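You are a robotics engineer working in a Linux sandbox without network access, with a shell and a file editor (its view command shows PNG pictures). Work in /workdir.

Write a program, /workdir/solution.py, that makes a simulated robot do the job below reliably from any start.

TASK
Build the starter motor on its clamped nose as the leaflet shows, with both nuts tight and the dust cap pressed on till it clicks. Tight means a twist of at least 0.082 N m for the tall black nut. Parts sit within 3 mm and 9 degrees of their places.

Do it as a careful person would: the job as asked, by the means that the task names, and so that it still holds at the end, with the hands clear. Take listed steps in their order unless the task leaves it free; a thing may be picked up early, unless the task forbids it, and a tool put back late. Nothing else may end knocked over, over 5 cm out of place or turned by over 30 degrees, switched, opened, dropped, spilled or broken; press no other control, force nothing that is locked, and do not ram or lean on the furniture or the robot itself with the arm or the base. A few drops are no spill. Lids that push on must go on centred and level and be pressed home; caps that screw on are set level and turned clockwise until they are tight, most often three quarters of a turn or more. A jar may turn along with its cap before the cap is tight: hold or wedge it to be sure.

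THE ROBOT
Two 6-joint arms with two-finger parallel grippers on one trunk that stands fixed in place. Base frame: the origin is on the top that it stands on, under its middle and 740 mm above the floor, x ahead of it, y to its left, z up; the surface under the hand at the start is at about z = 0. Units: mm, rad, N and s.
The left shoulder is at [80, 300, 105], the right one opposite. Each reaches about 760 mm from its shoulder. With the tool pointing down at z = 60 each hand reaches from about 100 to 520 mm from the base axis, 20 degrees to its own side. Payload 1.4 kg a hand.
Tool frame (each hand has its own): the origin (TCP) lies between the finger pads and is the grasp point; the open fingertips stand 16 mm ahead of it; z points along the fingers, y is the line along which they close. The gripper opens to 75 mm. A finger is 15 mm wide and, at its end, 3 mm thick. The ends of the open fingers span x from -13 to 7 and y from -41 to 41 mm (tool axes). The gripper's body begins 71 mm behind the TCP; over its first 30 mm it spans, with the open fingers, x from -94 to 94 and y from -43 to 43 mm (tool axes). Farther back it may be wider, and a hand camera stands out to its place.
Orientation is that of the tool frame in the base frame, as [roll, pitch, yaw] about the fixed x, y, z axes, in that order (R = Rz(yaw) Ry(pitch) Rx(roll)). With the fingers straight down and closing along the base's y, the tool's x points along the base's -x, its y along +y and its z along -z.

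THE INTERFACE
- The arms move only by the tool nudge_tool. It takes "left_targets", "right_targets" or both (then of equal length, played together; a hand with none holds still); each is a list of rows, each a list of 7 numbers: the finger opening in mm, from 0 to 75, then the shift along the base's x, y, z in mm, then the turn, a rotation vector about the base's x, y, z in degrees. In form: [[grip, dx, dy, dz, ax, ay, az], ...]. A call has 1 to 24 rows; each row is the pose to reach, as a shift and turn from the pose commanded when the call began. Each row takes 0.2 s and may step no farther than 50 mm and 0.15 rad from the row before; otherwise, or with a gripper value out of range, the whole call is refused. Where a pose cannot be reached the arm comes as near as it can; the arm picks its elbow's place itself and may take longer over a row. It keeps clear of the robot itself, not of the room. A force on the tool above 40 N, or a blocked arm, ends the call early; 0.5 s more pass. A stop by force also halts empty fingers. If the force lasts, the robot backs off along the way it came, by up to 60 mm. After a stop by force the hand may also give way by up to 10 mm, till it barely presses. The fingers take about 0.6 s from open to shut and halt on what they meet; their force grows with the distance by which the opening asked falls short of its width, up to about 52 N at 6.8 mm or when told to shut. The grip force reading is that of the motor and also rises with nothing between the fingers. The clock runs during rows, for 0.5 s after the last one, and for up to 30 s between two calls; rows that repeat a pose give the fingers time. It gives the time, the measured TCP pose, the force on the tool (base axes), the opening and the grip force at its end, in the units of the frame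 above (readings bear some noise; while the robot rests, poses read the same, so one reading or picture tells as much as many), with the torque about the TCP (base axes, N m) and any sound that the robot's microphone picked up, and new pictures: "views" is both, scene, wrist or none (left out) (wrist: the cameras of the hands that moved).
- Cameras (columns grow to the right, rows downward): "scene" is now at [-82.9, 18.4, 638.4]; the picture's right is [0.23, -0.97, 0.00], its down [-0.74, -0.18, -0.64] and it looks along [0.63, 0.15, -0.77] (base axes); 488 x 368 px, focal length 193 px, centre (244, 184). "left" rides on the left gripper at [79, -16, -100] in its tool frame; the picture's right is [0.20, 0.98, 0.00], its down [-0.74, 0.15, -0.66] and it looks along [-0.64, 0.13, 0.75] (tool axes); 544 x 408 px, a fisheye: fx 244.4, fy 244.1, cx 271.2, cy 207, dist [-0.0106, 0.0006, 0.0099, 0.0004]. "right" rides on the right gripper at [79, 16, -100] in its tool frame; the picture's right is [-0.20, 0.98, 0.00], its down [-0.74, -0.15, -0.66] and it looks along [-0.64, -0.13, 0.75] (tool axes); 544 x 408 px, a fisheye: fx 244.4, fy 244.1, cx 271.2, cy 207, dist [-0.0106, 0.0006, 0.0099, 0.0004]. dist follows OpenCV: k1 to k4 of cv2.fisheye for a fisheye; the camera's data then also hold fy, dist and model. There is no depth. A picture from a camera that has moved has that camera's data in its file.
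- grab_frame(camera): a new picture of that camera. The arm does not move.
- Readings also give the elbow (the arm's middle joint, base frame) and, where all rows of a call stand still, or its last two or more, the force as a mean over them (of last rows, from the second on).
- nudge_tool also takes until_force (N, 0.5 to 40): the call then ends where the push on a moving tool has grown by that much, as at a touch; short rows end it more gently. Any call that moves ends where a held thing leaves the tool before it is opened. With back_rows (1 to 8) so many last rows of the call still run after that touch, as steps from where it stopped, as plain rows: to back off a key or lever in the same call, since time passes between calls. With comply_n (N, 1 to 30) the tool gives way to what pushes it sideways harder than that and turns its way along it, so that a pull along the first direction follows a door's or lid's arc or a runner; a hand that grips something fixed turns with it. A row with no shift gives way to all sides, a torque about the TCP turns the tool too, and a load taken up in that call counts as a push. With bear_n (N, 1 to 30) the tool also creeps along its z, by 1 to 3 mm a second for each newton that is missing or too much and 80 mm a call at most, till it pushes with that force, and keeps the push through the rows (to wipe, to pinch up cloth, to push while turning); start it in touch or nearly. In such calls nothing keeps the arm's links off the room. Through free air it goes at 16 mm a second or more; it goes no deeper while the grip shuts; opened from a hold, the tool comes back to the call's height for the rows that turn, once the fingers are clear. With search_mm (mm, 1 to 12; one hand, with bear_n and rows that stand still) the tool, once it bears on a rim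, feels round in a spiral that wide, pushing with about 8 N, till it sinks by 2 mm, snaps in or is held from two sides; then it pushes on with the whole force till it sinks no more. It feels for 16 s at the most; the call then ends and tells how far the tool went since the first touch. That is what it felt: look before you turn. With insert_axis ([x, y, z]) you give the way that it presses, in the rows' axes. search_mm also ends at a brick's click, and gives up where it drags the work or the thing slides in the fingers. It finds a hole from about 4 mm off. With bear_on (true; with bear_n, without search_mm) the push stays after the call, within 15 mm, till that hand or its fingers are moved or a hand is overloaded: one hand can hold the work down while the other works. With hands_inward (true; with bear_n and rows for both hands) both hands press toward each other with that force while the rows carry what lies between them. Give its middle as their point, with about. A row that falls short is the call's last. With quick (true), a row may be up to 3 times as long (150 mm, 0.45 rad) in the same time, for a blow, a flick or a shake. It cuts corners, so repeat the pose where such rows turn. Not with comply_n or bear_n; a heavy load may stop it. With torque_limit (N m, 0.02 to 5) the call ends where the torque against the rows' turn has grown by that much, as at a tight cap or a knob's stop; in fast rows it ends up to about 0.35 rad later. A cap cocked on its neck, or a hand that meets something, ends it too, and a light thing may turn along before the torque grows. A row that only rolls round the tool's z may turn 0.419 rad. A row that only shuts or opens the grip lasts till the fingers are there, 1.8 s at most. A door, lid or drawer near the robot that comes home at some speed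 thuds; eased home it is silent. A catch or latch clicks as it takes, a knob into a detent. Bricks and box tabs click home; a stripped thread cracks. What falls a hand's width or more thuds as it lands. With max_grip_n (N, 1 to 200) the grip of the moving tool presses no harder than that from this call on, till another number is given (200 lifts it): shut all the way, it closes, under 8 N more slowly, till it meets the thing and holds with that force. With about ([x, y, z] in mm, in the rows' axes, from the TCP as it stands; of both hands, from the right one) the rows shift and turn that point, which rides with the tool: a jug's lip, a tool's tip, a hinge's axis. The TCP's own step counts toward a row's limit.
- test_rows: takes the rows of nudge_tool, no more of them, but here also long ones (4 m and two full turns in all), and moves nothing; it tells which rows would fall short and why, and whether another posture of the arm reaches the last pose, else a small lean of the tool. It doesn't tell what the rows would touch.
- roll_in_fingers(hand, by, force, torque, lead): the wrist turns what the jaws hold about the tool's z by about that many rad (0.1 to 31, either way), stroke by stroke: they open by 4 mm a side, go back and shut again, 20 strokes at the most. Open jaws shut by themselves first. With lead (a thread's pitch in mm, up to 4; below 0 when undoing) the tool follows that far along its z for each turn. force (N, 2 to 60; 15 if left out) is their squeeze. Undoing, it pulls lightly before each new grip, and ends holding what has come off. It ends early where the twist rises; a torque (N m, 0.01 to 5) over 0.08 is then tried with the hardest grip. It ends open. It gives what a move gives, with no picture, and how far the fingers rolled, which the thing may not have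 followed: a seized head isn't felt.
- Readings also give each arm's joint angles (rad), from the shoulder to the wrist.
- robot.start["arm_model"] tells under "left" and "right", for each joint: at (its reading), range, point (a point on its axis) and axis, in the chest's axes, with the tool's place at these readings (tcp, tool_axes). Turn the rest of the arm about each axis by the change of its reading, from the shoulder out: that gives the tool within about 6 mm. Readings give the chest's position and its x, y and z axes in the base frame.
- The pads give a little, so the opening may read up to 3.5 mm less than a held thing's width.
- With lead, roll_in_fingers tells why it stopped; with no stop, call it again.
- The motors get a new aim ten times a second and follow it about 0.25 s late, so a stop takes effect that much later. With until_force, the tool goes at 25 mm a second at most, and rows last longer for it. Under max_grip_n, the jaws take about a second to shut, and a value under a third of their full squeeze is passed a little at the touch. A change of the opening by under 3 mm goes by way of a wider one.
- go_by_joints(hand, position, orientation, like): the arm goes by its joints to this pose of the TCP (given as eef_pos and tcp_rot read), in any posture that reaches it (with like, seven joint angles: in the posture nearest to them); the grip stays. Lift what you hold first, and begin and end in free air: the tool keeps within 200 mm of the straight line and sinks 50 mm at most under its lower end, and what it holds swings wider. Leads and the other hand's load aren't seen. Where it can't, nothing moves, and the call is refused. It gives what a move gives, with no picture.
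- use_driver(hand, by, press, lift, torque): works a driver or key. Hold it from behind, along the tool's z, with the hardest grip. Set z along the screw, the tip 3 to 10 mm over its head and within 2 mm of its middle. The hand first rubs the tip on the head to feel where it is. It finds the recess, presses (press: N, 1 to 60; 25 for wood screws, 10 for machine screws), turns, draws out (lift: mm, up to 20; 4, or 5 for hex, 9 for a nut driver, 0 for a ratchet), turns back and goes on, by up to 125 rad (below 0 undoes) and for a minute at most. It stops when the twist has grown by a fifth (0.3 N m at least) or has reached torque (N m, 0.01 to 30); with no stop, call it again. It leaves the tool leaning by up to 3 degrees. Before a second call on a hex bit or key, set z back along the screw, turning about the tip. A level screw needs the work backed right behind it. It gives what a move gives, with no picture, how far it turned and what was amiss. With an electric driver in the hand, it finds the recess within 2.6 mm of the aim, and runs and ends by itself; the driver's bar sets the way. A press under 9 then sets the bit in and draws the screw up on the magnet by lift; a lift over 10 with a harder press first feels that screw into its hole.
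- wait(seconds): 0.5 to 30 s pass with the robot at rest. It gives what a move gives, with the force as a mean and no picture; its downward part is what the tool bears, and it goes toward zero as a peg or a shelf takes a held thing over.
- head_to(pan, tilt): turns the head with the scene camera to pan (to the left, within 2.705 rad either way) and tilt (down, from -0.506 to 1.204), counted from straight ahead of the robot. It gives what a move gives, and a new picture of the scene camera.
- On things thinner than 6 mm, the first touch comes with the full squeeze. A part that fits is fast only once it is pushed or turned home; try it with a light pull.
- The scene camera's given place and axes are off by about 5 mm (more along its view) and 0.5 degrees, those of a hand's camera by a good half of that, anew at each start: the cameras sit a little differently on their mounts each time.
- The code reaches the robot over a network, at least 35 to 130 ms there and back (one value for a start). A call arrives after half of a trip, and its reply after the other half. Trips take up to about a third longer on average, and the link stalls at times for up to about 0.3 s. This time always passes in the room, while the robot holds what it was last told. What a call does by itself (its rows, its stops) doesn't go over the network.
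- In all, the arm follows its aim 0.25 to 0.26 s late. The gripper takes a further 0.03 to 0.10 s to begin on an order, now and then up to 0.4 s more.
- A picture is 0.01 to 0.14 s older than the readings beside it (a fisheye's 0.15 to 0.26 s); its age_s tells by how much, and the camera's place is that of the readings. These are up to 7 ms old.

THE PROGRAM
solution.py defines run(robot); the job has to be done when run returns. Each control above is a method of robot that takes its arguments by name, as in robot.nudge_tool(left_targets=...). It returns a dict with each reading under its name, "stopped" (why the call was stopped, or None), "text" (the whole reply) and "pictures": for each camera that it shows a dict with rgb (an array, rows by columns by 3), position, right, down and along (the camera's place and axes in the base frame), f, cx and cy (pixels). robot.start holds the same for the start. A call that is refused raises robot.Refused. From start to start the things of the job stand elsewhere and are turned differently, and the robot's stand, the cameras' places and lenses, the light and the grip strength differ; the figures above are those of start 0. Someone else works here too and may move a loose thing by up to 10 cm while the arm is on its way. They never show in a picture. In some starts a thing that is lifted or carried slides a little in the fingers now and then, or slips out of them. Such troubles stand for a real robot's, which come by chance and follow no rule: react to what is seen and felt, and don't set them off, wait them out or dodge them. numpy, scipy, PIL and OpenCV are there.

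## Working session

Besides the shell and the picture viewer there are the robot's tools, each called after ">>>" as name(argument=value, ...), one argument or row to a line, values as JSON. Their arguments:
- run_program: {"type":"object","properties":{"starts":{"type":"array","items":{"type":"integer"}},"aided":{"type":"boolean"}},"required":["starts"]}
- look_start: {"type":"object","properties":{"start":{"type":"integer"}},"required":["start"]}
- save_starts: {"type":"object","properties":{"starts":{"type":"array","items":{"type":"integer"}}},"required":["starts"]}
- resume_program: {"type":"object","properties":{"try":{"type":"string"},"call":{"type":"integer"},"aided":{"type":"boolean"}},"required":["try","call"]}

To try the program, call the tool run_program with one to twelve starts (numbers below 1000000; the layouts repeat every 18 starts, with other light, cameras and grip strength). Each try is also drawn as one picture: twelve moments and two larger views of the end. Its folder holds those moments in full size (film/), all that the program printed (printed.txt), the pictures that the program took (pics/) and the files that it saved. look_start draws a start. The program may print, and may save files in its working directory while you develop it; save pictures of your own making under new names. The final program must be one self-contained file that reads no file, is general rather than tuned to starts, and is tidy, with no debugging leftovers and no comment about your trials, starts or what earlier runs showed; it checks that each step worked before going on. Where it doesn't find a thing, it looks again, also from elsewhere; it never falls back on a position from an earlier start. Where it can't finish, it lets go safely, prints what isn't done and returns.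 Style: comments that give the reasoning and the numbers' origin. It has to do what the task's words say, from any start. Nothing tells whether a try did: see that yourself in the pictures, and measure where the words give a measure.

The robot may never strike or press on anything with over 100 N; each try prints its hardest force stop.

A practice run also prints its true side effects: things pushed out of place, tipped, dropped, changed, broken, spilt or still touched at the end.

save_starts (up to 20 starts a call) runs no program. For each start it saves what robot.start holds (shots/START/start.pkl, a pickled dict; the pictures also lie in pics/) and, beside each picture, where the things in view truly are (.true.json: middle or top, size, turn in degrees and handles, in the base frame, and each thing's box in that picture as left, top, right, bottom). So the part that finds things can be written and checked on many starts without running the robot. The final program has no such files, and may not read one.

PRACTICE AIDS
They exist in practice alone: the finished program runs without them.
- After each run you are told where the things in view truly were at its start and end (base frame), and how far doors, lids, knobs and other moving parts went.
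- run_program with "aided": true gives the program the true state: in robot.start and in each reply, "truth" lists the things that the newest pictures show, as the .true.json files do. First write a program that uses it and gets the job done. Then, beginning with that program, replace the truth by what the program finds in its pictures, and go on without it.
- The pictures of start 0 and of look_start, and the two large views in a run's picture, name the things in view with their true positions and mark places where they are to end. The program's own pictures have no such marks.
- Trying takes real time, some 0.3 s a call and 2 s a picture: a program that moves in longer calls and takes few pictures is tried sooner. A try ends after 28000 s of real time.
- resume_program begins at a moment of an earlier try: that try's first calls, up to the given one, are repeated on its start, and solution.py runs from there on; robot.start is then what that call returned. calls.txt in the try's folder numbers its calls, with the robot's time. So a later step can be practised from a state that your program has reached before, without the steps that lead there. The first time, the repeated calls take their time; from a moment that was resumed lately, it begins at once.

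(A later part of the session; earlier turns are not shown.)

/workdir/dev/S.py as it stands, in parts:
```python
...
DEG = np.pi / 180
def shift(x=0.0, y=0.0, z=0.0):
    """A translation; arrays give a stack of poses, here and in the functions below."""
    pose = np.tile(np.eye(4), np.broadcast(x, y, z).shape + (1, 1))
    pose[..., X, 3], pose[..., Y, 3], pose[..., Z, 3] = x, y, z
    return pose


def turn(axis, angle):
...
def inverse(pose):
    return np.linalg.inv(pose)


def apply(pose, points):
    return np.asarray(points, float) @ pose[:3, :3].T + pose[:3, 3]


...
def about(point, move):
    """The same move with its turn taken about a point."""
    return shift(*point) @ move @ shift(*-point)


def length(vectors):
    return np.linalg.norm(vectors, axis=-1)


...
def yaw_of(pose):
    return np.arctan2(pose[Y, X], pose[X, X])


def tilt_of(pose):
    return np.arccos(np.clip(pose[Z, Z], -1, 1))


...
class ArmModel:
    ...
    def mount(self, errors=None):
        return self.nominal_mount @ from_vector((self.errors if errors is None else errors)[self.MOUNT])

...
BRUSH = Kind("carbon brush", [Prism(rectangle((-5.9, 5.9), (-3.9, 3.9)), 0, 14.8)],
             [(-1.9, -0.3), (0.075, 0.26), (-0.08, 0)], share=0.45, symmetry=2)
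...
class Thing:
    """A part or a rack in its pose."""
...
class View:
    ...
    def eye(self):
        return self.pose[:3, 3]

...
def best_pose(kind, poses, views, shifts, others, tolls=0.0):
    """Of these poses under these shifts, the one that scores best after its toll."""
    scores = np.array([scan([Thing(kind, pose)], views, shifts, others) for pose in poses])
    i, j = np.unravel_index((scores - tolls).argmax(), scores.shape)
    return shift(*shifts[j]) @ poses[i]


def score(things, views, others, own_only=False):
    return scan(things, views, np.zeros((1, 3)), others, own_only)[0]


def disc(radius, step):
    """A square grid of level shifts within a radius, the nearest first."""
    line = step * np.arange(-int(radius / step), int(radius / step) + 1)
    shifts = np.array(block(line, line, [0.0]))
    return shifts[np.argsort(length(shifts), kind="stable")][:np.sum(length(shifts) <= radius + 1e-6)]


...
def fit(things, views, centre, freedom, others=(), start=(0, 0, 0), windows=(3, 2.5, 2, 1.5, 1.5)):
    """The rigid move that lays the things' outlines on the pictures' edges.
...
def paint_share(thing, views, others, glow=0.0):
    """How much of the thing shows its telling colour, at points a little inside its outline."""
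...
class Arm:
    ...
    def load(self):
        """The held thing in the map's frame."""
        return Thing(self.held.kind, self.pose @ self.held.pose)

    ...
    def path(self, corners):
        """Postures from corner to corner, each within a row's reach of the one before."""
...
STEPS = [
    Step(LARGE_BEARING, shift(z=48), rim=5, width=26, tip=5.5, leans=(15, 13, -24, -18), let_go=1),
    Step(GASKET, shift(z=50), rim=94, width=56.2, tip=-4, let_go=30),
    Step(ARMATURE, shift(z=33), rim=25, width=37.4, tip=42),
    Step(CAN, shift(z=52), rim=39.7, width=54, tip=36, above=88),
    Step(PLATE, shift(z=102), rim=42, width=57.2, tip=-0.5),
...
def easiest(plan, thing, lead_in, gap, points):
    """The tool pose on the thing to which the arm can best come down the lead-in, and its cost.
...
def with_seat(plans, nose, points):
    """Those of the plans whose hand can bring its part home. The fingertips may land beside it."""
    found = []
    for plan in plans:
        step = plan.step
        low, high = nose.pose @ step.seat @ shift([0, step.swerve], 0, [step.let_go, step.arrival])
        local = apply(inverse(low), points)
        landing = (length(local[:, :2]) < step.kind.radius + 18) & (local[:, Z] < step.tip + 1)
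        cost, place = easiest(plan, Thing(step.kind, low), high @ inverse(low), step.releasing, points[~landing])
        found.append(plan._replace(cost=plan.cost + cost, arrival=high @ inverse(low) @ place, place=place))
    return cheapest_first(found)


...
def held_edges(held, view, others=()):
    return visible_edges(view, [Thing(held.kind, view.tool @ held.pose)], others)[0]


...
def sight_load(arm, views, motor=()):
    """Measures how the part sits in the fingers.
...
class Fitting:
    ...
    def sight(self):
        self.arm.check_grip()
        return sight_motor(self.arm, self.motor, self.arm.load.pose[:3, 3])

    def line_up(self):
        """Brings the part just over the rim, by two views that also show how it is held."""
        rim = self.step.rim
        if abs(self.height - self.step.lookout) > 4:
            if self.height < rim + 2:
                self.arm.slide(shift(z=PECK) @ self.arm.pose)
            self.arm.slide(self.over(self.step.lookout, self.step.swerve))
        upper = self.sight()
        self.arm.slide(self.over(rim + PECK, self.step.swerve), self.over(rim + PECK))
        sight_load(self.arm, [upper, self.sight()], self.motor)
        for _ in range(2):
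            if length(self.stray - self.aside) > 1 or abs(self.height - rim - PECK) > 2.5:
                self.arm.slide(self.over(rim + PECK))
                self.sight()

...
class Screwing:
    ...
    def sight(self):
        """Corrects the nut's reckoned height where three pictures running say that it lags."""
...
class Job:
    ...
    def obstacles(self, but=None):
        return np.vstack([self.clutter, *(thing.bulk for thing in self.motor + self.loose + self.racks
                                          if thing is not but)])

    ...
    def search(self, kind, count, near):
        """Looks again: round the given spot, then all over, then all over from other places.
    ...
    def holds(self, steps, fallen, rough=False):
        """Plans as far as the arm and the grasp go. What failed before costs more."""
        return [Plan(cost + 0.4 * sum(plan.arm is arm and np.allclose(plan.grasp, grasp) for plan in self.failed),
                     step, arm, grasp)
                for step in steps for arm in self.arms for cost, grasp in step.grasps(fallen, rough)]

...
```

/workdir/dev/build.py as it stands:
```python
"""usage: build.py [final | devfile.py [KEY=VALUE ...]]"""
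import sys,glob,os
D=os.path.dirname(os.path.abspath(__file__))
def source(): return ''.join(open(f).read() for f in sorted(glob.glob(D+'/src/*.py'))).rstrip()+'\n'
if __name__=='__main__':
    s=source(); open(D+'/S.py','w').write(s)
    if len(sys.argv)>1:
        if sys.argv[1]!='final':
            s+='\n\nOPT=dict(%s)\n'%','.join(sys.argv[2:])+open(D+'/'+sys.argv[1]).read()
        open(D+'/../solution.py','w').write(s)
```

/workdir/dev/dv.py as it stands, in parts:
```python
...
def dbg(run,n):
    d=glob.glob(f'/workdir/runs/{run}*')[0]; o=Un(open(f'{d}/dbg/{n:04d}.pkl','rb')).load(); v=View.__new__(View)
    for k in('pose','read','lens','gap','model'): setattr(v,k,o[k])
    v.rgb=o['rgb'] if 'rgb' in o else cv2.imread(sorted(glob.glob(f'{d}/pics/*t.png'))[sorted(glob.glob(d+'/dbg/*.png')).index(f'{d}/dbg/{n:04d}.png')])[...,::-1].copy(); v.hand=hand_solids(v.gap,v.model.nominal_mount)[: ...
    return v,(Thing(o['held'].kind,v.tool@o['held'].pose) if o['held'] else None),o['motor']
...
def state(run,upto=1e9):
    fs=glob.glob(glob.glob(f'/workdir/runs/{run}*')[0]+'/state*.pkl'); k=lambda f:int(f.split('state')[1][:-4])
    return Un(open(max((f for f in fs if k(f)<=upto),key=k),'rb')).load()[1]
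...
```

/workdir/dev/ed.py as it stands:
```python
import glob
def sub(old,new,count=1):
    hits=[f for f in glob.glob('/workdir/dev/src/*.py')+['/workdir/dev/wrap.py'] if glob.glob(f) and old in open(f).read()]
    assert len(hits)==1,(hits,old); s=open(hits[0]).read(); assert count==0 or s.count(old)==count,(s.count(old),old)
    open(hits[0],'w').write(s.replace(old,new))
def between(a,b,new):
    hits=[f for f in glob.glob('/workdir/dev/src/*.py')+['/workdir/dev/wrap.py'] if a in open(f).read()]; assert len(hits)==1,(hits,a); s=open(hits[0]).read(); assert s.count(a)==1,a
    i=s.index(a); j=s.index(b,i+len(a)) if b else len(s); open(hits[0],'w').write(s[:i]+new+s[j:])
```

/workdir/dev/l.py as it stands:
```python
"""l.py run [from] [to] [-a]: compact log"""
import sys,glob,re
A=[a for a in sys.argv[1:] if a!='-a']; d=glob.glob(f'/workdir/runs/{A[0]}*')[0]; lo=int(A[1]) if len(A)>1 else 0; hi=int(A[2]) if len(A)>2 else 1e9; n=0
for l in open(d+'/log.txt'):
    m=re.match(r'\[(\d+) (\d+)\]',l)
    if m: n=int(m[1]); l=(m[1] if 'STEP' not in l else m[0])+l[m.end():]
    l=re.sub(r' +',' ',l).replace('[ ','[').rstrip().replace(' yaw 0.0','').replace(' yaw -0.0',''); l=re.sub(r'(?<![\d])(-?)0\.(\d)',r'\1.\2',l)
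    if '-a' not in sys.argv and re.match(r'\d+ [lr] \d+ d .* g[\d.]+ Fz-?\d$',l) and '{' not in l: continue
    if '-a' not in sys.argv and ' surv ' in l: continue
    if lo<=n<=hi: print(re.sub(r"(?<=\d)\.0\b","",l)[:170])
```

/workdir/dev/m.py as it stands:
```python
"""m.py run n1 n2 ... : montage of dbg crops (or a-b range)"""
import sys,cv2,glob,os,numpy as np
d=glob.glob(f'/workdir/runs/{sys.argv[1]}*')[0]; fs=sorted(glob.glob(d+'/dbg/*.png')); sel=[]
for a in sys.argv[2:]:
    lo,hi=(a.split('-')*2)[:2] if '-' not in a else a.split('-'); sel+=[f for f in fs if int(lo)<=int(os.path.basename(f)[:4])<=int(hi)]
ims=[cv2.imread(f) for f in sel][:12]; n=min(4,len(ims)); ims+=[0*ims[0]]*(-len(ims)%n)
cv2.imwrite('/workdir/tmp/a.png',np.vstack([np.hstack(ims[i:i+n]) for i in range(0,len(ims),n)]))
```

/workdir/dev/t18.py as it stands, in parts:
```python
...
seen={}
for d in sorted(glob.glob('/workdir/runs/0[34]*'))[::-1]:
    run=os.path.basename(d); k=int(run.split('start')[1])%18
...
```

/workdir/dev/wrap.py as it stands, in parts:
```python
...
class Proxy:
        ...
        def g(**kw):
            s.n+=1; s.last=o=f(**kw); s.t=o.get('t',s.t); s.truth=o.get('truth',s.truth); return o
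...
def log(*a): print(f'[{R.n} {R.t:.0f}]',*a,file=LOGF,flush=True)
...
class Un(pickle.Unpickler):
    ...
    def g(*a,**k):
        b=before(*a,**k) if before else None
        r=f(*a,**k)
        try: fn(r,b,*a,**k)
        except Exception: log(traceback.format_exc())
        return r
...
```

View /workdir/tmp/a.png

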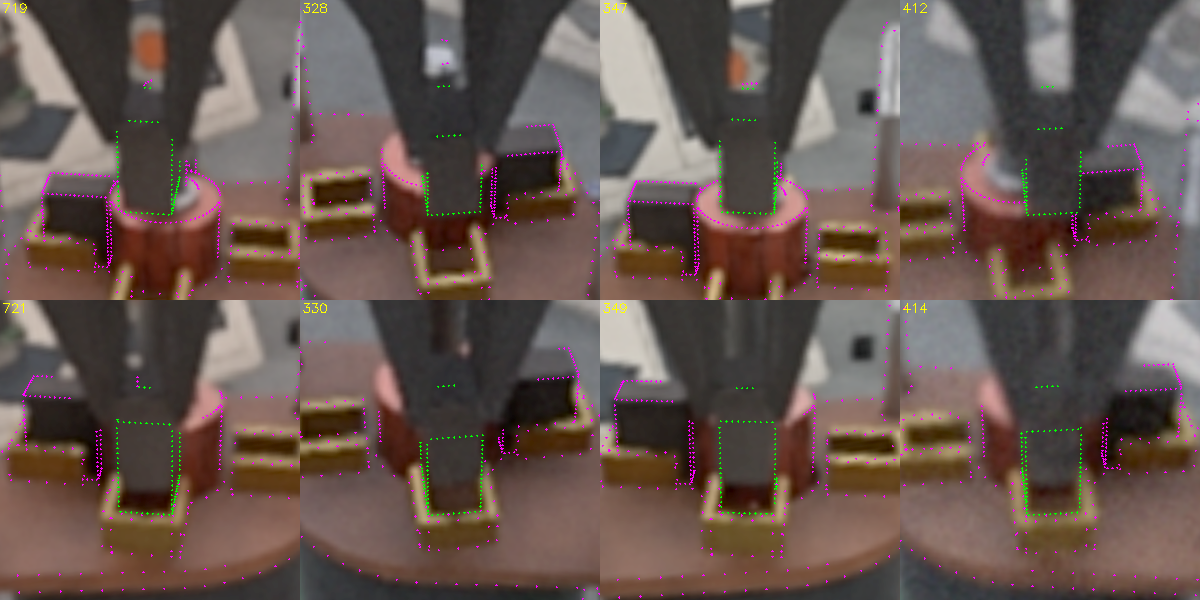

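```bash
cd /workdir/dev; export OMP_NUM_THREADS=1; cat > t20.py <<'EOF'
"""brush sightings: per-view gain of the best changed pose, true and with a perturbed prior"""
from dv import *
import sys
def cases(run,word):
    L=[l for l in open(f'/workdir/runs/{run}/log.txt') if l[0]=='[']; ref=None; out=[]; st=0; on=False
    for l in L:
        n=int(l[1:].split()[0]); w=l.split(']',1)[1].split()
        if not w: continue
        if w[0]=='STEP': on=word in l
        if w[0]=='like': ref=None; st=0
        if w[0]=='load' and ref is None: ref=n; st=0
        if w[0]=='line_up':
            if st==0: prev=n; st=1
            elif st==1:
                st=2
                if on: out.append((run,ref,prev,n))
        if w[0]=='peck': st=0
    return out
RUNS=[os.path.basename(d) for p in ('039','041','051') for d in sorted(glob.glob(f'/workdir/runs/{p}*'))]
if __name__=='__main__':
  out=[]; rng=np.random.default_rng(1)
  for run,ref,a,b in [c for r in RUNS for c in cases(r,'carbon')][int(sys.argv[1])::2]:
    U,L,motor=dbg(run,a); V,_,_=dbg(run,b); held=Thing(BRUSH,inverse(U.tool)@L.pose)
    vs=[v for v in (U,V) if 2*len(held_edges(held,v,motor))>len(held_edges(held,v))]
    if not vs: out.append((run,b,0)); continue
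    for v in vs: v.pose=vs[-1].pose
    tool=vs[-1].tool; true=tool@held.pose; pads=apply(tool,[0,0,13]); axes=turn(Z,yaw_of(tool)); kind=BRUSH
    def refined(start,doubt):
        end=fit([Thing(kind,start)],vs,pads,np.kron(np.eye(2),axes[:3,:3])*doubt)@start
        return end
    row=[]
    for pose in (true,shift(*apply(axes,[rng.uniform(-1.5,1.5),0,rng.uniform(2.5,4)]))@true):
        angles=np.linspace(-.6,.6,19); shifts=apply(axes@turn(X,np.pi/2),disc(6,.5))
        ch=refined(best_pose(kind,about(pads,axes@turn(Y,angles)@axes.T)@pose,vs,shifts,(),.01*length(shifts)+.3*abs(angles)[:,None]),(0.7,0.5,0.7,0.01,0.03,0.02))
        kp=refined(pose,(0.1,0.2,0.1,0.003,0.01,0.005))
        row.append([length((ch-true)[:3,3])]+[score([Thing(kind,p)],[v],()) for p in (kp,ch) for v in (vs[0],vs[-1])]+[paint_share(Thing(kind,p),vs,(),.12) for p in (kp,ch)])
    out.append((run,b,len(vs)+(vs[-1] is U)*.5,np.array(row)))
  pickle.dump(out,open(f'/workdir/tmp/B{sys.argv[1]}.pkl','wb'))
EOF
time (python t20.py 0 & python t20.py 1; wait); python - <<'EOF'
import pickle,numpy as np,collections
np.set_printoptions(suppress=True,precision=2,linewidth=200)
O=sum((pickle.load(open(f'/workdir/tmp/B{i}.pkl','rb')) for i in (0,1)),[]); print(collections.Counter(o[2] for o in O))
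O=[o for o in O if o[2]]
for o in O:
    if o[3][0,0]>1.5: print(o[0][:3],o[0][9:],o[1],o[2],o[3][0])
P=np.array([o[3][1] for o in O]); ok=P[:,0]<1.5; print('perturbed found',ok.mean(),(P[:,0]<2.2).mean()); g=P[:,3:5]-P[:,1:3]
print('gain pct',np.percentile(g.mean(1),[10,25,50,75]),np.percentile(g.min(1),[10,25,50,75]),'score',np.percentile(P[:,3:5].mean(1),[10,25,50,75]))
EOF
```

```text
Counter({2.0: 96, 1.5: 62})
039 129 721 2.0 [4.92 0.17 0.13 0.12 0.27 0.86 0.72]
039 131 330 2.0 [2.78 0.22 0.11 0.21 0.15 0.84 0.83]
041 172 427 2.0 [1.78 0.16 0.21 0.17 0.2  0.97 0.97]
041 178 457 1.5 [1.72 0.42 0.42 0.42 0.42 0.85 0.85]
051 202 346 2.0 [1.77 0.31 0.25 0.34 0.26 0.9  0.9 ]
051 204 381 2.0 [2.45 0.18 0.15 0.2  0.19 0.85 0.85]
039 139 435 2.0 [1.78 0.22 0.17 0.23 0.17 0.83 0.87]
051 211 375 2.0 [6.   0.14 0.11 0.1  0.25 0.87 0.64]
051 212 742 2.0 [2.41 0.2  0.24 0.27 0.25 0.83 0.9 ]
perturbed found 0.8481012658227848 0.9683544303797469
gain pct [0.09 0.12 0.17 0.24] [0.07 0.09 0.14 0.24] score [0.18 0.22 0.27 0.42]
real	0m20.364s
user	0m38.231s
sys	0m1.105s
```

```bash
cd /workdir/dev; export OMP_NUM_THREADS=1; cat > e1.py <<'EOF'
from ed import *
sub('''        sight_load(self.arm, [upper, self.sight()], self.motor)
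''','''        lower = self.sight()
        # The last view has the say. Low down, a holder's bright edges would pass for its brush's.
        sight_load(self.arm, [lower, upper] if self.step.kind is BRUSH else [upper, lower], self.motor)
''')
EOF
python e1.py; python build.py; cat > t21.py <<'EOF'
from t20 import *
import types
out=[]; rng=np.random.default_rng(1)
for run,ref,a,b in [c for r in RUNS for c in cases(r,'carbon')][int(sys.argv[1])::2]:
    row=[]
    for k in range(3):
        U,L,motor=dbg(run,a); V,_,_=dbg(run,b); true=inverse(U.tool)@L.pose
        p=shift(*apply(turn(Z,yaw_of(U.tool)),[rng.uniform(-1.5,1.5),0,rng.uniform(2.5,4)]))@L.pose if k==2 else L.pose
        arm=types.SimpleNamespace(held=Thing(BRUSH,inverse(U.tool)@p),first_sight=dbg(run,ref)[0])
        if k: arm.first_sight.edges=np.roll(arm.first_sight.edges,5,0)
        sight_load(arm,[V,U],motor); row.append(length((arm.held.pose-true)[:3,3]))
    out.append(row)
    if max(row[:2])>1.2: print(run,b,np.array(row))
out=np.array(out); print(np.percentile(out,[50,90,100],axis=0).T,(out[:,2]<2).mean())
EOF
(python t21.py 0 & python t21.py 1; wait); python l.py 051_start212 480 660 | grep -v BARRED | cut -c1-100 | awk 'NR<40 || /PRINT|plan|SEAT/'; python l.py 051_start203 283 310 -a | cut -c1-120
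```

```text
[[0.0 0.1 0.1]
 [0.0 0.1 0.2]
 [1.0 3.0 4.4]] 0.7974683544303798
[[0.0 0.1 0.1]
 [0.0 0.1 0.2]
 [1.0 3.1 5.2]] 0.7468354430379747
481 sink m1.2/44 [.6 -.2 2.5] rot[-2.7 .9 -1.3]
484 sink m.7/45 [1.1 -.0 2.5] rot[-2.4 1 -1.6]
487 line_up m.9/43 [-4.3 .8 27]
489 line_up m.3/45 [-1.6 -.6 10.5]
491 line_up m.3/44 [.2 -.5 9.5]
493 peck m.9/45 [1 -.1 4.5]
495 peck m.3/44 [1.2 .0 3]
496 l 3 d [.8 -.3 -2.1] 0 g6.7 Fz12
497 sink m.4/44 [.6 -.0 3.4]
500 sink m.3/44 [.1 .0 3.4] rot[-1.7 .3 .0]
503 sink m1.4/42 [.3 .0 3.4] rot[-1.7 .3 -.0]
506 sink m.9/46 [.2 -.0 3.5] rot[-1.7 .3 .1]
508 l 4 d [-.1 -.0 -5.2] 0 g6.7 Fz10
509 sink m.9/44 [.3 -.0 3.3] rot[-1.8 .3 .0]
512 sink m.2/44 [.4 -.0 3.5] rot[-1.5 .3 .1]
515 line_up m.5/45 [-3.6 -.0 25.4]
517 line_up m.5/44 [-1.9 -.4 9.8]
519 line_up m.4/44 [-.3 -.6 9.8]
521 peck m1/42 [.4 -.2 4.3]
523 peck m.5/45 [.3 -.1 3.9]
524 l 3 d [.6 -.1 -.9] 0 g6.7 Fz12
525 sink m.4/44 [.3 -.1 3.8]
528 sink m.3/43 [-.0 .1 3.9]
531 line_up m.7/44 [-4.3 .1 24.6]
533 line_up m1/44 [-2 .1 10.7]
535 line_up m.3/45 [-2.1 .0 10.9]
537 line_up m1.1/45 [-2.1 .1 11]
538 l 4 d [1 -.2 -8.7] 0 g6.7 Fz11
539 peck m.6/44 [-2.5 -.2 6.1]
542 line_up m1/44 [-1.5 .4 24.9]
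544 line_up m.3/45 [-2 .5 10.8]
546 line_up m.9/45 [-1.9 .5 10.7]
548 line_up m.7/44 [-2 .0 10.9]
550 peck m.7/45 [-2.2 -.4 6.2]
553 line_up m1.6/45 [-1.5 -1 24.6]
555 line_up m.3/44 [-1.6 -.1 11]
557 line_up m.4/45 [-1.5 -.1 10.8]
559 line_up m.2/43 [-1.5 -.1 10.8]
561 peck m.9/45 [-1.8 -.3 5.7]
635 PRINT Trying again: the carbon brush won't go in
648 plan 6 right cost 2.3 lean 32
283 g m1.5/43
283 SEAT ok s39
[283 341] STEP 3 black magnet can cpu 68
285 plan 3 right cost .3 lean 32
287 r 4 d [.7 .4 53.5] 1 g41.4 Fz-4
288 r 2 d [.0 .0 .0] 0 g66.2 Fz2
290 r 19 d [125.6 -81.5 -100.2] 59 g66.2 Fz-2
291 like [475.6 -66.5 25] [-1.1 -1.7 .0] 0 L44 s44 p85
292 r 4 d [-1.8 -1.9 -21.2] 0 g66.2 Fz2
293 r 3 d [.5 1.1 -10.4] 0 g66.2 Fz1
294 r 2 d [.0 .0 .0] 0 g44.3 Fz0
295 r 2 d [.0 .0 .0] 0 g66.2 Fz1
296 r 5 d [-.2 -.6 34.8] 0 g66.2 Fz-2
296 PRINT Trying again: the fingers missed the black magnet can
[296 356] STEP 3 black magnet can cpu 69
298 r 19 d [-245.8 -282.9 204.7] 37 g66.2 Fz1
300 plan 3 left cost .4 lean 32
301 l 2 d [.0 .0 .0] 0 g66.2 Fz0
304 l 27 d [265.8 -398.5 -206.9] 37 g66.2 Fz1
305 like [488.2 -68.1 25] [12.6 -1.6 .0] 0 L3 s3 p1
305 PRINT Trying again: the black magnet can isn't where it was
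[305 369] STEP 3 black magnet can cpu 70
307 l 16 d [-170.9 177 130.9] 93 g66.2 Fz2
```

```bash
cd /workdir/dev; python l.py 051_start212 395 482 | grep -v BARRED | cut -c1-100 | tail -42 | head -30; python l.py 051_start212 635 700 | grep -v BARRED | cut -c1-100 | head -24;  rm -f ../tmp/a.png; python m.py 051_start212 487 491 495 500 512 521 528 537 539 548 550 561
```

```text
400 peck m1/40 [-.5 .3 3.3]
402 sink m.7/36 [.3 .6 -.2]
405 g m.6/38
407 g m.8/39
407 SEAT ok s33
[407 420] STEP 6 carbon brush cpu 83
411 plan 8 right cost 1.6 lean 25
415 rival 51
415 rival 46
415 rival 21
415 like [412.9 -200.4 7.4] [-1.1 -.4 .0] -3 L51 s51 p96
420 load [1.3 1.2 .4] [.0 -.0 -.8] s48
423 line_up m.4/36 [8.5 -.2 26.7] rot[-.4 .2 -1.1]
425 line_up m.8/38 [-.5 -1.2 7.5]
427 line_up m.7/36 [-.4 -1.2 8.9]
429 line_up m.4/36 [.1 .9 10.4]
431 peck m.8/38 [-.0 .9 6.2]
434 line_up m1.7/36 [5.7 2.8 27.8]
436 line_up m.6/38 [-.3 .3 8.1]
438 peck m.5/37 [-.5 .2 1.7]
440 sink m.6/39 [.4 -.0 .3]
443 g m.5/37
443 SEAT ok s24
[443 455] STEP 7 carbon brush cpu 86
447 plan 5 left cost 2.7 lean 18 skew
451 rival 49
451 rival 40
451 rival 20
451 like [372.2 152.5 7.4] [.5 .0 .0] 0 L49 s49 p84
456 load [-2.7 .6 -.6] [.2 .4 2.2] s40
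635 peck m.6/45 [-2.5 -.5 6.4]
635 PRINT Trying again: the carbon brush won't go in
641 l 4 d [-.0 1 -7.1] 0 g6.7 Fz13
[643 634] STEP 7 carbon brush cpu 100
648 plan 6 right cost 2.3 lean 32
652 rival 55
652 rival 39
652 rival 18
652 like [222.1 46.4 7.4] [-2.9 -4.6 .0] -5 L55 s55 p96
658 load [1.3 1.3 .3] [.0 -.0 -.1] s33
661 line_up m.6/40 [-3.9 .1 28.4]
663 line_up m.8/41 [-2.8 .4 8.2]
663 load [.0 .0 .0] [.0 -.0 -.0] s12 [-2.8 .5 8.2]
665 line_up m.6/43 [.1 1.2 10.5]
667 line_up m.9/43 [-.5 1.1 9.7]
669 peck m.7/44 [-.1 .8 6.3]
672 line_up m2/42 [-5.3 -1.3 23.8]
674 line_up m1.4/44 [-1.8 .7 10.9]
674 load [-.0 .0 -.0] [.0 .0 .0] s19 [-1.8 .7 10.9]
676 line_up m.7/44 [-1.4 .7 10.8]
678 line_up m.4/43 [.0 .8 10.7]
680 peck m.5/44 [-.3 -.7 1.2]
682 sink m1.2/43 [.5 -.7 .1]
686 g m.8/37
```

View /workdir/tmp/a.png

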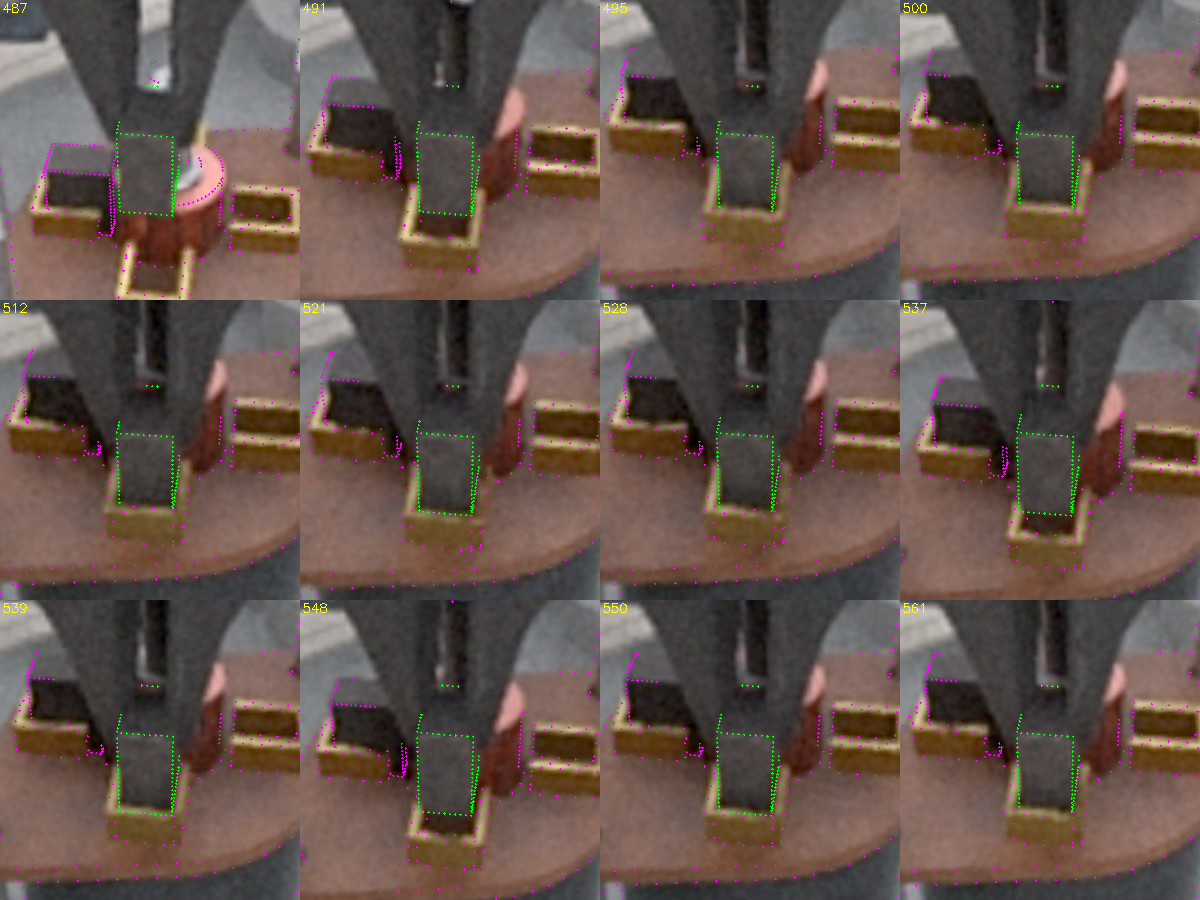

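```bash
cd /workdir/dev; cat > t22.py <<'EOF'
import glob,re,os,numpy as np,sys,collections
T=collections.defaultdict(list)
for d in sorted(glob.glob('/workdir/runs/0[3-9]*')):
    run=os.path.basename(d)
    if run<sys.argv[1] or not os.path.exists(d+'/log.txt'): continue
    for blk in open(d+'/log.txt').read().split('STEP')[1:]:
        if 'carbon' not in blk.split('\n')[0] or 'peck' not in blk: continue
        lean=int(re.search(r'lean (\d+)',blk)[1]); lean=min((3,10,18,25,32),key=lambda x:abs(x-lean))
        seq=re.findall(r' (line_up|peck|sink) \S+ \[(.*?)\]',blk); k=[s[0][0] for s in seq]; s=''.join(k)
        tries=len(re.findall('lp',s)); 
        import pickle
        n=int(re.search(r'\[(\d+) \d+\]\s+peck',blk)[1])
        from dv import *
        o=Un(open(f'{d}/dbg/{n:04d}.pkl','rb')).load(); tool=o['pose']@inverse(o['model'].mount()); seat=o['motor'][0].pose@o['step'].seat
        T[('near' if tool[:3,0]@seat[:3,0]>0 else 'far',lean)].append((tries,s.count('s'),float(seq[-1][1].split()[2])))
for k in sorted(T):
    a=np.array(T[k]); print(k,len(a),'tries',np.bincount(a[:,0].astype(int))[1:],'sinks',np.bincount(a[:,1].astype(int).clip(0,8))[1:],'z %.1f %.1f'%(a[:,2].mean(),a[:,2].max()))
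EOF
python t22.py 035
```

```text
('far', 18) 74 tries [66  6  1  0  0  0  0  0  1] sinks [70  1  0  1  0  0  1] z 0.8 8.9
('far', 25) 24 tries [22  2] sinks [24] z 0.8 1.5
('far', 32) 4 tries [4] sinks [4] z 0.4 0.8
('near', 18) 25 tries [19  1  0  1  0  0  1  0  2  0  0  1] sinks [20  1  0  1  0  0  0  2] z 1.2 6.5
('near', 25) 50 tries [41  7  2] sinks [49  0  0  0  0  0  1] z 0.2 1.4
('near', 32) 23 tries [21  2] sinks [23] z -0.1 1.4
```

```bash
cd /workdir/dev; export OMP_NUM_THREADS=1; cat > e1.py <<'EOF'
from ed import *
sub('''    """Those of the plans whose hand can bring its part home. The fingertips may land beside it."""
''','''    """Those of the plans whose hand can bring its part home. The fingertips may land beside it.

    They need most room as they let go, except with a brush: shut on that, they can pinch the shaft."""
''')
sub('''        cost, place = easiest(plan, Thing(step.kind, low), high @ inverse(low), step.releasing, points[~landing])
''','''        gap = step.width - 1 if step.kind is BRUSH else step.releasing
        cost, place = easiest(plan, Thing(step.kind, low), high @ inverse(low), gap, points[~landing])
''')
EOF
python e1.py; python build.py; python - <<'EOF'
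from dv import *
for run in ('051_start212','051_start211'):
    J=state(run,100); J.motor+=[Thing(s.kind,J.motor[0].pose@s.seat) for s in STEPS[:5]]; J.loose=[t for t in J.loose if t.kind not in [s.kind for s in STEPS[:5]]]
    for s in STEPS[5:9]:
        print([(p.arm.side[0],'nf'[int(p.place[:3,0]@(J.motor[0].pose@s.seat)[:3,0]<0)],round(180-tilt_of(p.place)/DEG),round(float(p.cost),1)) for p in with_seat(J.holds([s],False),J.motor[0],J.obstacles())])
EOF
```

```text
[('l', 'n', 32, 2.4)]
[('r', 'n', 32, 2.4)]
[('l', 'f', 10, 1.7), ('l', 'f', 18, 2.0)]
[('r', 'f', 18, 2.4)]
[('l', 'n', 32, 2.4)]
[('r', 'n', 32, 2.4)]
[('l', 'f', 18, 2.0)]
[('r', 'f', 18, 2.1)]
```

```bash
cd /workdir/dev; export OMP_NUM_THREADS=1; cat > e1.py <<'EOF'
from ed import *
sub('''    """Those of the plans whose hand can bring its part home. The fingertips may land beside it.

    They need most room as they let go, except with a brush: shut on that, they can pinch the shaft."""
''','''    """Those of the plans whose hand can bring its part home. The fingertips may land beside it.

    The shaft is as wide as a brush, so the pads rub on it if they face it at a lean under 22 degrees."""
''')
sub('''        gap = step.width - 1 if step.kind is BRUSH else step.releasing
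        cost, place = easiest(plan, Thing(step.kind, low), high @ inverse(low), gap, points[~landing])
''','''        cost, place = easiest(plan, Thing(step.kind, low), high @ inverse(low), step.releasing, points[~landing])
        cost += 3 * (step.kind is BRUSH and place[:3, X] @ low[:3, X] > np.cos(22 * DEG))
''')
EOF
python e1.py; python build.py; cat > t23.py <<'EOF'
"""steps that took many tries"""
import glob,re,os,numpy as np,sys,collections
T=collections.defaultdict(list)
for d in sorted(glob.glob('/workdir/runs/0[3-9]*')):
    run=os.path.basename(d)
    if run<sys.argv[1] or not os.path.exists(d+'/log.txt'): continue
    for blk in open(d+'/log.txt').read().split('STEP')[1:]:
        if 'peck' not in blk: continue
        name=' '.join(blk.split('\n')[0].split()[1:-2]); lean=int(re.search(r'lean (\d+)',blk)[1])
        seq=re.findall(r' (line_up|peck|sink) \S+ \[(.*?)\]',blk); s=''.join(x[0][0] for x in seq)
        T[name].append((len(re.findall('lp',s)),s.count('s'),run[1:3]+':'+run[9:]+'@'+re.search(r'\[(\d+)',blk)[1]+'/%d'%lean))
for k,a in T.items():
    print('%-15s'%k[-15:],np.bincount([min(x[0],6) for x in a])[1:],[f'{x[2]} {x[0]}t{x[1]}s' for x in a if x[0]>4 or x[1]>6])
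EOF
python t23.py 039
```

```text
e black bearing [54  1] []
 starter gasket [32  8  4  5] []
tarter armature [38  1  0  0  1  1] ['41:178@198/50 10t0s', '51:203@213/25 5t1s']
lack magnet can [39] []
own brush plate [27  5  4  2] ['39:135@272/25 3t7s', '39:139@209/25 2t7s', '41:177@204/25 4t7s', '51:199@216/25 3t13s', '51:205@206/40 3t11s']
carbon brush    [112  14   0   1   0   3] ['39:134@375/18 7t35s', '39:140@453/18 9t2s', '51:207@311/18 2t7s', '51:212@445/18 12t16s']
d thrust washer [20  8  3] []
alloy end cover [23  4  2  1  1] ['39:135@522/25 5t1s']
ll blue bearing [23  7  1] []
eel stud washer [42 14  5  0  0  1] ['39:139@739/32 9t0s']
tall black nut  [38 15  4  2  0  1] ['41:177@614/25 7t1s']
orange dust cap [27] []
```

```bash
cd /workdir/dev; python l.py 051_start205 206 290 | grep -E "peck|sink|SEAT|load" | cut -c1-70 | head -20; echo; python l.py 051_start199 216 305 | grep -E "peck|sink|SEAT|load" | cut -c1-80 | head -24; echo; python l.py 039_start140 453 540 | grep -E "peck|sink|SEAT|load|PRINT" | cut -c1-80 | head -12;  python l.py 039_start139 739 820 | grep -E "peck|sink|SEAT|load|PRINT" | cut -c1-80 | head -14
```

```text
218 load [1 .0 -.7] [-.1 .2 -.2] s46
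227 peck m.8/44 [4.5 2.1 42.7]
234 peck m.9/42 [-2.7 -.7 38.1]
237 sink m.6/44 [-1.8 -.6 3.7]
240 sink m1.2/43 [-2 -.5 3.8]
243 sink m.4/41 [-1.7 -.7 3.7] rot[1.6 .7 .5]
246 sink m1.3/44 [-1.9 -.7 3.9] rot[2.4 1.1 .6]
250 sink m1.2/42 [-1.6 -.7 3.7] rot[2.8 1.1 .6]
253 sink m.4/42 [-1.5 -.6 3.8] rot[3.7 1.6 .7]
258 load [-.1 .0 .1] [.0 1.2 -.2] s42 [-3.5 -1.3 45.4] rot[1.7 .1 -.1]
264 peck m.2/42 [-2.8 -.6 37.6]
267 sink m1.8/45 [-1.3 -.4 2.4]
270 sink m1.1/43 [-1.2 -.4 2.1]
273 sink m.7/44 [-1 -.5 2.2] rot[1 .6 .3]
276 sink m1.9/43 [-1.1 -.6 2]
279 sink m.9/43 [-1 -.5 1.7]
283 SEAT ok s39

230 load [-1.5 1 -.7] [.0 -.1 -.4] s46
239 peck m.6/43 [-.5 .5 37.4]
242 sink m.4/44 [.3 .4 2.4]
245 sink m.7/46 [.1 .6 2.5] rot[-1.6 1.5 .1]
248 sink m1.2/45 [-.1 .4 3] rot[-2.8 2.4 .2]
251 sink m.2/45 [.2 .3 3.1] rot[-3 2.5 .3]
254 sink m1.1/43 [-.0 .4 3.4] rot[-3.6 3 .3]
257 sink m1.3/44 [.1 .2 3.3] rot[-4.1 3.3 .5]
262 load [-.1 .0 -.1] [.0 7.3 -.0] s45 [-.8 1.3 46.7] rot[7.3 -.3 .3]
268 peck m.2/42 [.0 .1 37.9]
271 sink m.2/42 [-.2 .0 17.3]
275 sink m1.4/41 [.2 -.3 2.7]
278 sink m1/43 [-.7 -.1 2.5]
281 sink m.5/42 [.1 -.5 3]
284 sink m1.7/42 [-.2 -.1 2.4]
287 sink m1.4/44 [-.5 -.1 2.3]
292 load [.2 -.1 -.2] [-.0 -2.7 -.0] s44 [-.5 1.9 47.3] rot[-2.5 .1 .2]
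298 peck m1.1/42 [-1 .7 37.1]
301 sink m.6/41 [-.0 -.6 .3]
305 SEAT ok s45

465 load [1.3 .5 .4] [-.1 .2 .3] s46
470 load [-.0 -.1 -.0] [-.0 .0 .0] s3 [.0 .6 9.7]
472 peck m.8/45 [2 -.3 4.1]
474 peck m.5/45 [1.8 -.2 3.6] rot[-1.2 -.2 -.0]
476 sink m.4/45 [.3 -.4 4.5] rot[-1.7 -.2 -.1]
480 sink m.4/42 [.1 -.5 4.2] rot[-2.6 -.2 -.2]
491 peck m.9/44 [-.3 -.4 6.5]
502 peck m.3/42 [.1 -.2 6.2]
507 load [.0 .0 -.0] [-.0 -.1 .0] s24 [-1.1 -.2 11.1]
513 peck m.9/44 [.3 -.0 5.9]
515 peck m.6/43 [.3 -.0 5.7]
526 peck m.8/42 [-.2 -.5 6.3]
750 load [1 .3 .3] [.0 -.3 -.0] s40
759 peck m.6/42 [.5 .4 14.1]
761 peck m.1/43 [.7 .5 14.1]
770 peck m.9/42 [1.8 .1 15.1]
772 peck m.6/42 [2.1 .0 15]
779 peck m1/41 [-.1 -1.5 15.7]
781 peck m.8/41 [.1 -1.5 15.6]
792 peck m1.1/42 [3 2.7 16.2]
803 peck m.9/42 [.6 -.6 15.9]
805 peck m.9/42 [1.4 -.4 15.9] rot[-1.3 -.2 -.0]
816 peck m1.4/39 [-1.4 1 16]
```

```bash
cd /workdir/dev; export OMP_NUM_THREADS=1; sed -i "s#runs/0\[34\]\*#runs/0[3-9]*#" t18.py; (python t18.py 0 > /workdir/tmp/o0 2>&1 & python t18.py 1 > /workdir/tmp/o1 2>&1; wait); sort -n /workdir/tmp/o0 /workdir/tmp/o1 | cut -d'|' -f2 | cut -c1-200; python build.py wrap.py views=1
```

```text
 0.9 0.6 0.6 0.3 0.3 1.4 1.6 2.4 3.1R 1.9 0.3 0.3 0.1 0.3 0.4 0.5 0.6 sw60 sw60 0.2
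 0.8 1.2 0.4 0.2 0.1 1.4 1.5 1.8 2.8 0.2 0.2 0.1 0.2 0.4 0.4 0.5 sw60 sw60 0.2
 1.5R 0.9 0.8 0.5 0.5 1.0 1.4 1.8 2.2 2.8 0.3 0.3 0.5 0.3 0.4 0.6 0.6 sw60 sw60 0.4
 2.0R 0.8 0.7 0.4 0.2 0.2 1.4 1.5 2.1 2.2 0.4 0.3 0.3 0.4 0.5 0.7 0.9 sw60 sw60 0.2
 0.9 0.8 0.4 0.2 0.4 1.4 1.5 1.9 2.1 0.3 0.4 0.1 0.4 0.6 0.4 0.5 sw60 sw60 0.2
 0.9 0.8 0.4 0.3 0.3 1.4 1.5 1.9 2.6R 2.1 0.3 0.3 0.2 0.4 0.4 0.4 0.4 sw60 sw60 0.2
 0.9 0.8 0.4 0.2 0.4 1.5 2.2 2.8R 1.5 3.4R 2.1 0.2 0.2 0.1 0.3 0.4 0.4 0.9 sw60 sw60 0.2
 0.8 0.7 0.6 0.1 1.0 1.4 2.0 2.6R 1.9 5.6R 1.9 0.3 0.4 1.0 0.4 0.6 0.4 0.6 sw60 sw60 0.5
 1.0 0.8 0.6 0.5 0.9 1.5 1.7 2.1 4.4R 2.1 0.4 0.9 0.1 0.3 0.4 0.4 0.4 sw60 sw60 0.3
 0.8 0.5 5.1R 0.5 0.2 3.9R 0.2 1.4 1.4 2.0 3.0R 2.1 0.5 0.2 0.1 0.5 0.6 0.4 0.5 sw60 sw60 0.3
 2.9 0.5 0.4 0.2 0.3 1.5 1.5 2.0 2.5R 1.9 0.5 0.9 0.3 0.4 0.6 0.4 0.5 sw60 sw60 0.3
 1.0 0.6 0.4 0.2 0.3 1.4 1.6 2.2 2.3 0.3 0.3 0.1 0.4 0.6 0.4 1.1 sw60 sw60 0.2
 1.1 0.9 0.5 0.2 2.1 1.7 2.2 2.9 3.1R 1.9 0.5 0.7 0.3 0.5 0.5 0.4 0.6 sw60 sw60 0.2
 0.8 0.8 0.4 0.2 1.1 1.4 1.5 1.9 2.7R 2.0 0.3 0.6 0.8 0.3 0.6 0.4 0.4 sw60 sw60 0.2
 1.6R 0.8 0.9 0.4 0.2 0.8 1.6 1.6 2.6R 1.9 3.1R 2.0 0.4 0.2 0.1 0.4 0.4 0.4 0.4 sw60 sw60 0.2
 0.9 0.6 0.9 0.2 0.6 1.6 1.8 2.2 4.5R 2.1 0.5 0.3 0.1 0.4 0.4 0.4 0.4 sw60 sw60 0.2
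 0.8 0.8 0.6 0.2 0.2 1.4 1.7 2.3 3.0R 2.1 0.3 0.2 0.1 0.3 0.4 0.4 0.8 sw60 sw60 0.2
 0.8 0.7 0.8 0.6 2.3R 0.1 1.4 2.7R 1.5 3.4R 1.9 3.7R 2.1 0.5 0.3 0.4 0.4 0.5 0.4 0.4 sw60 sw60 0.2
```

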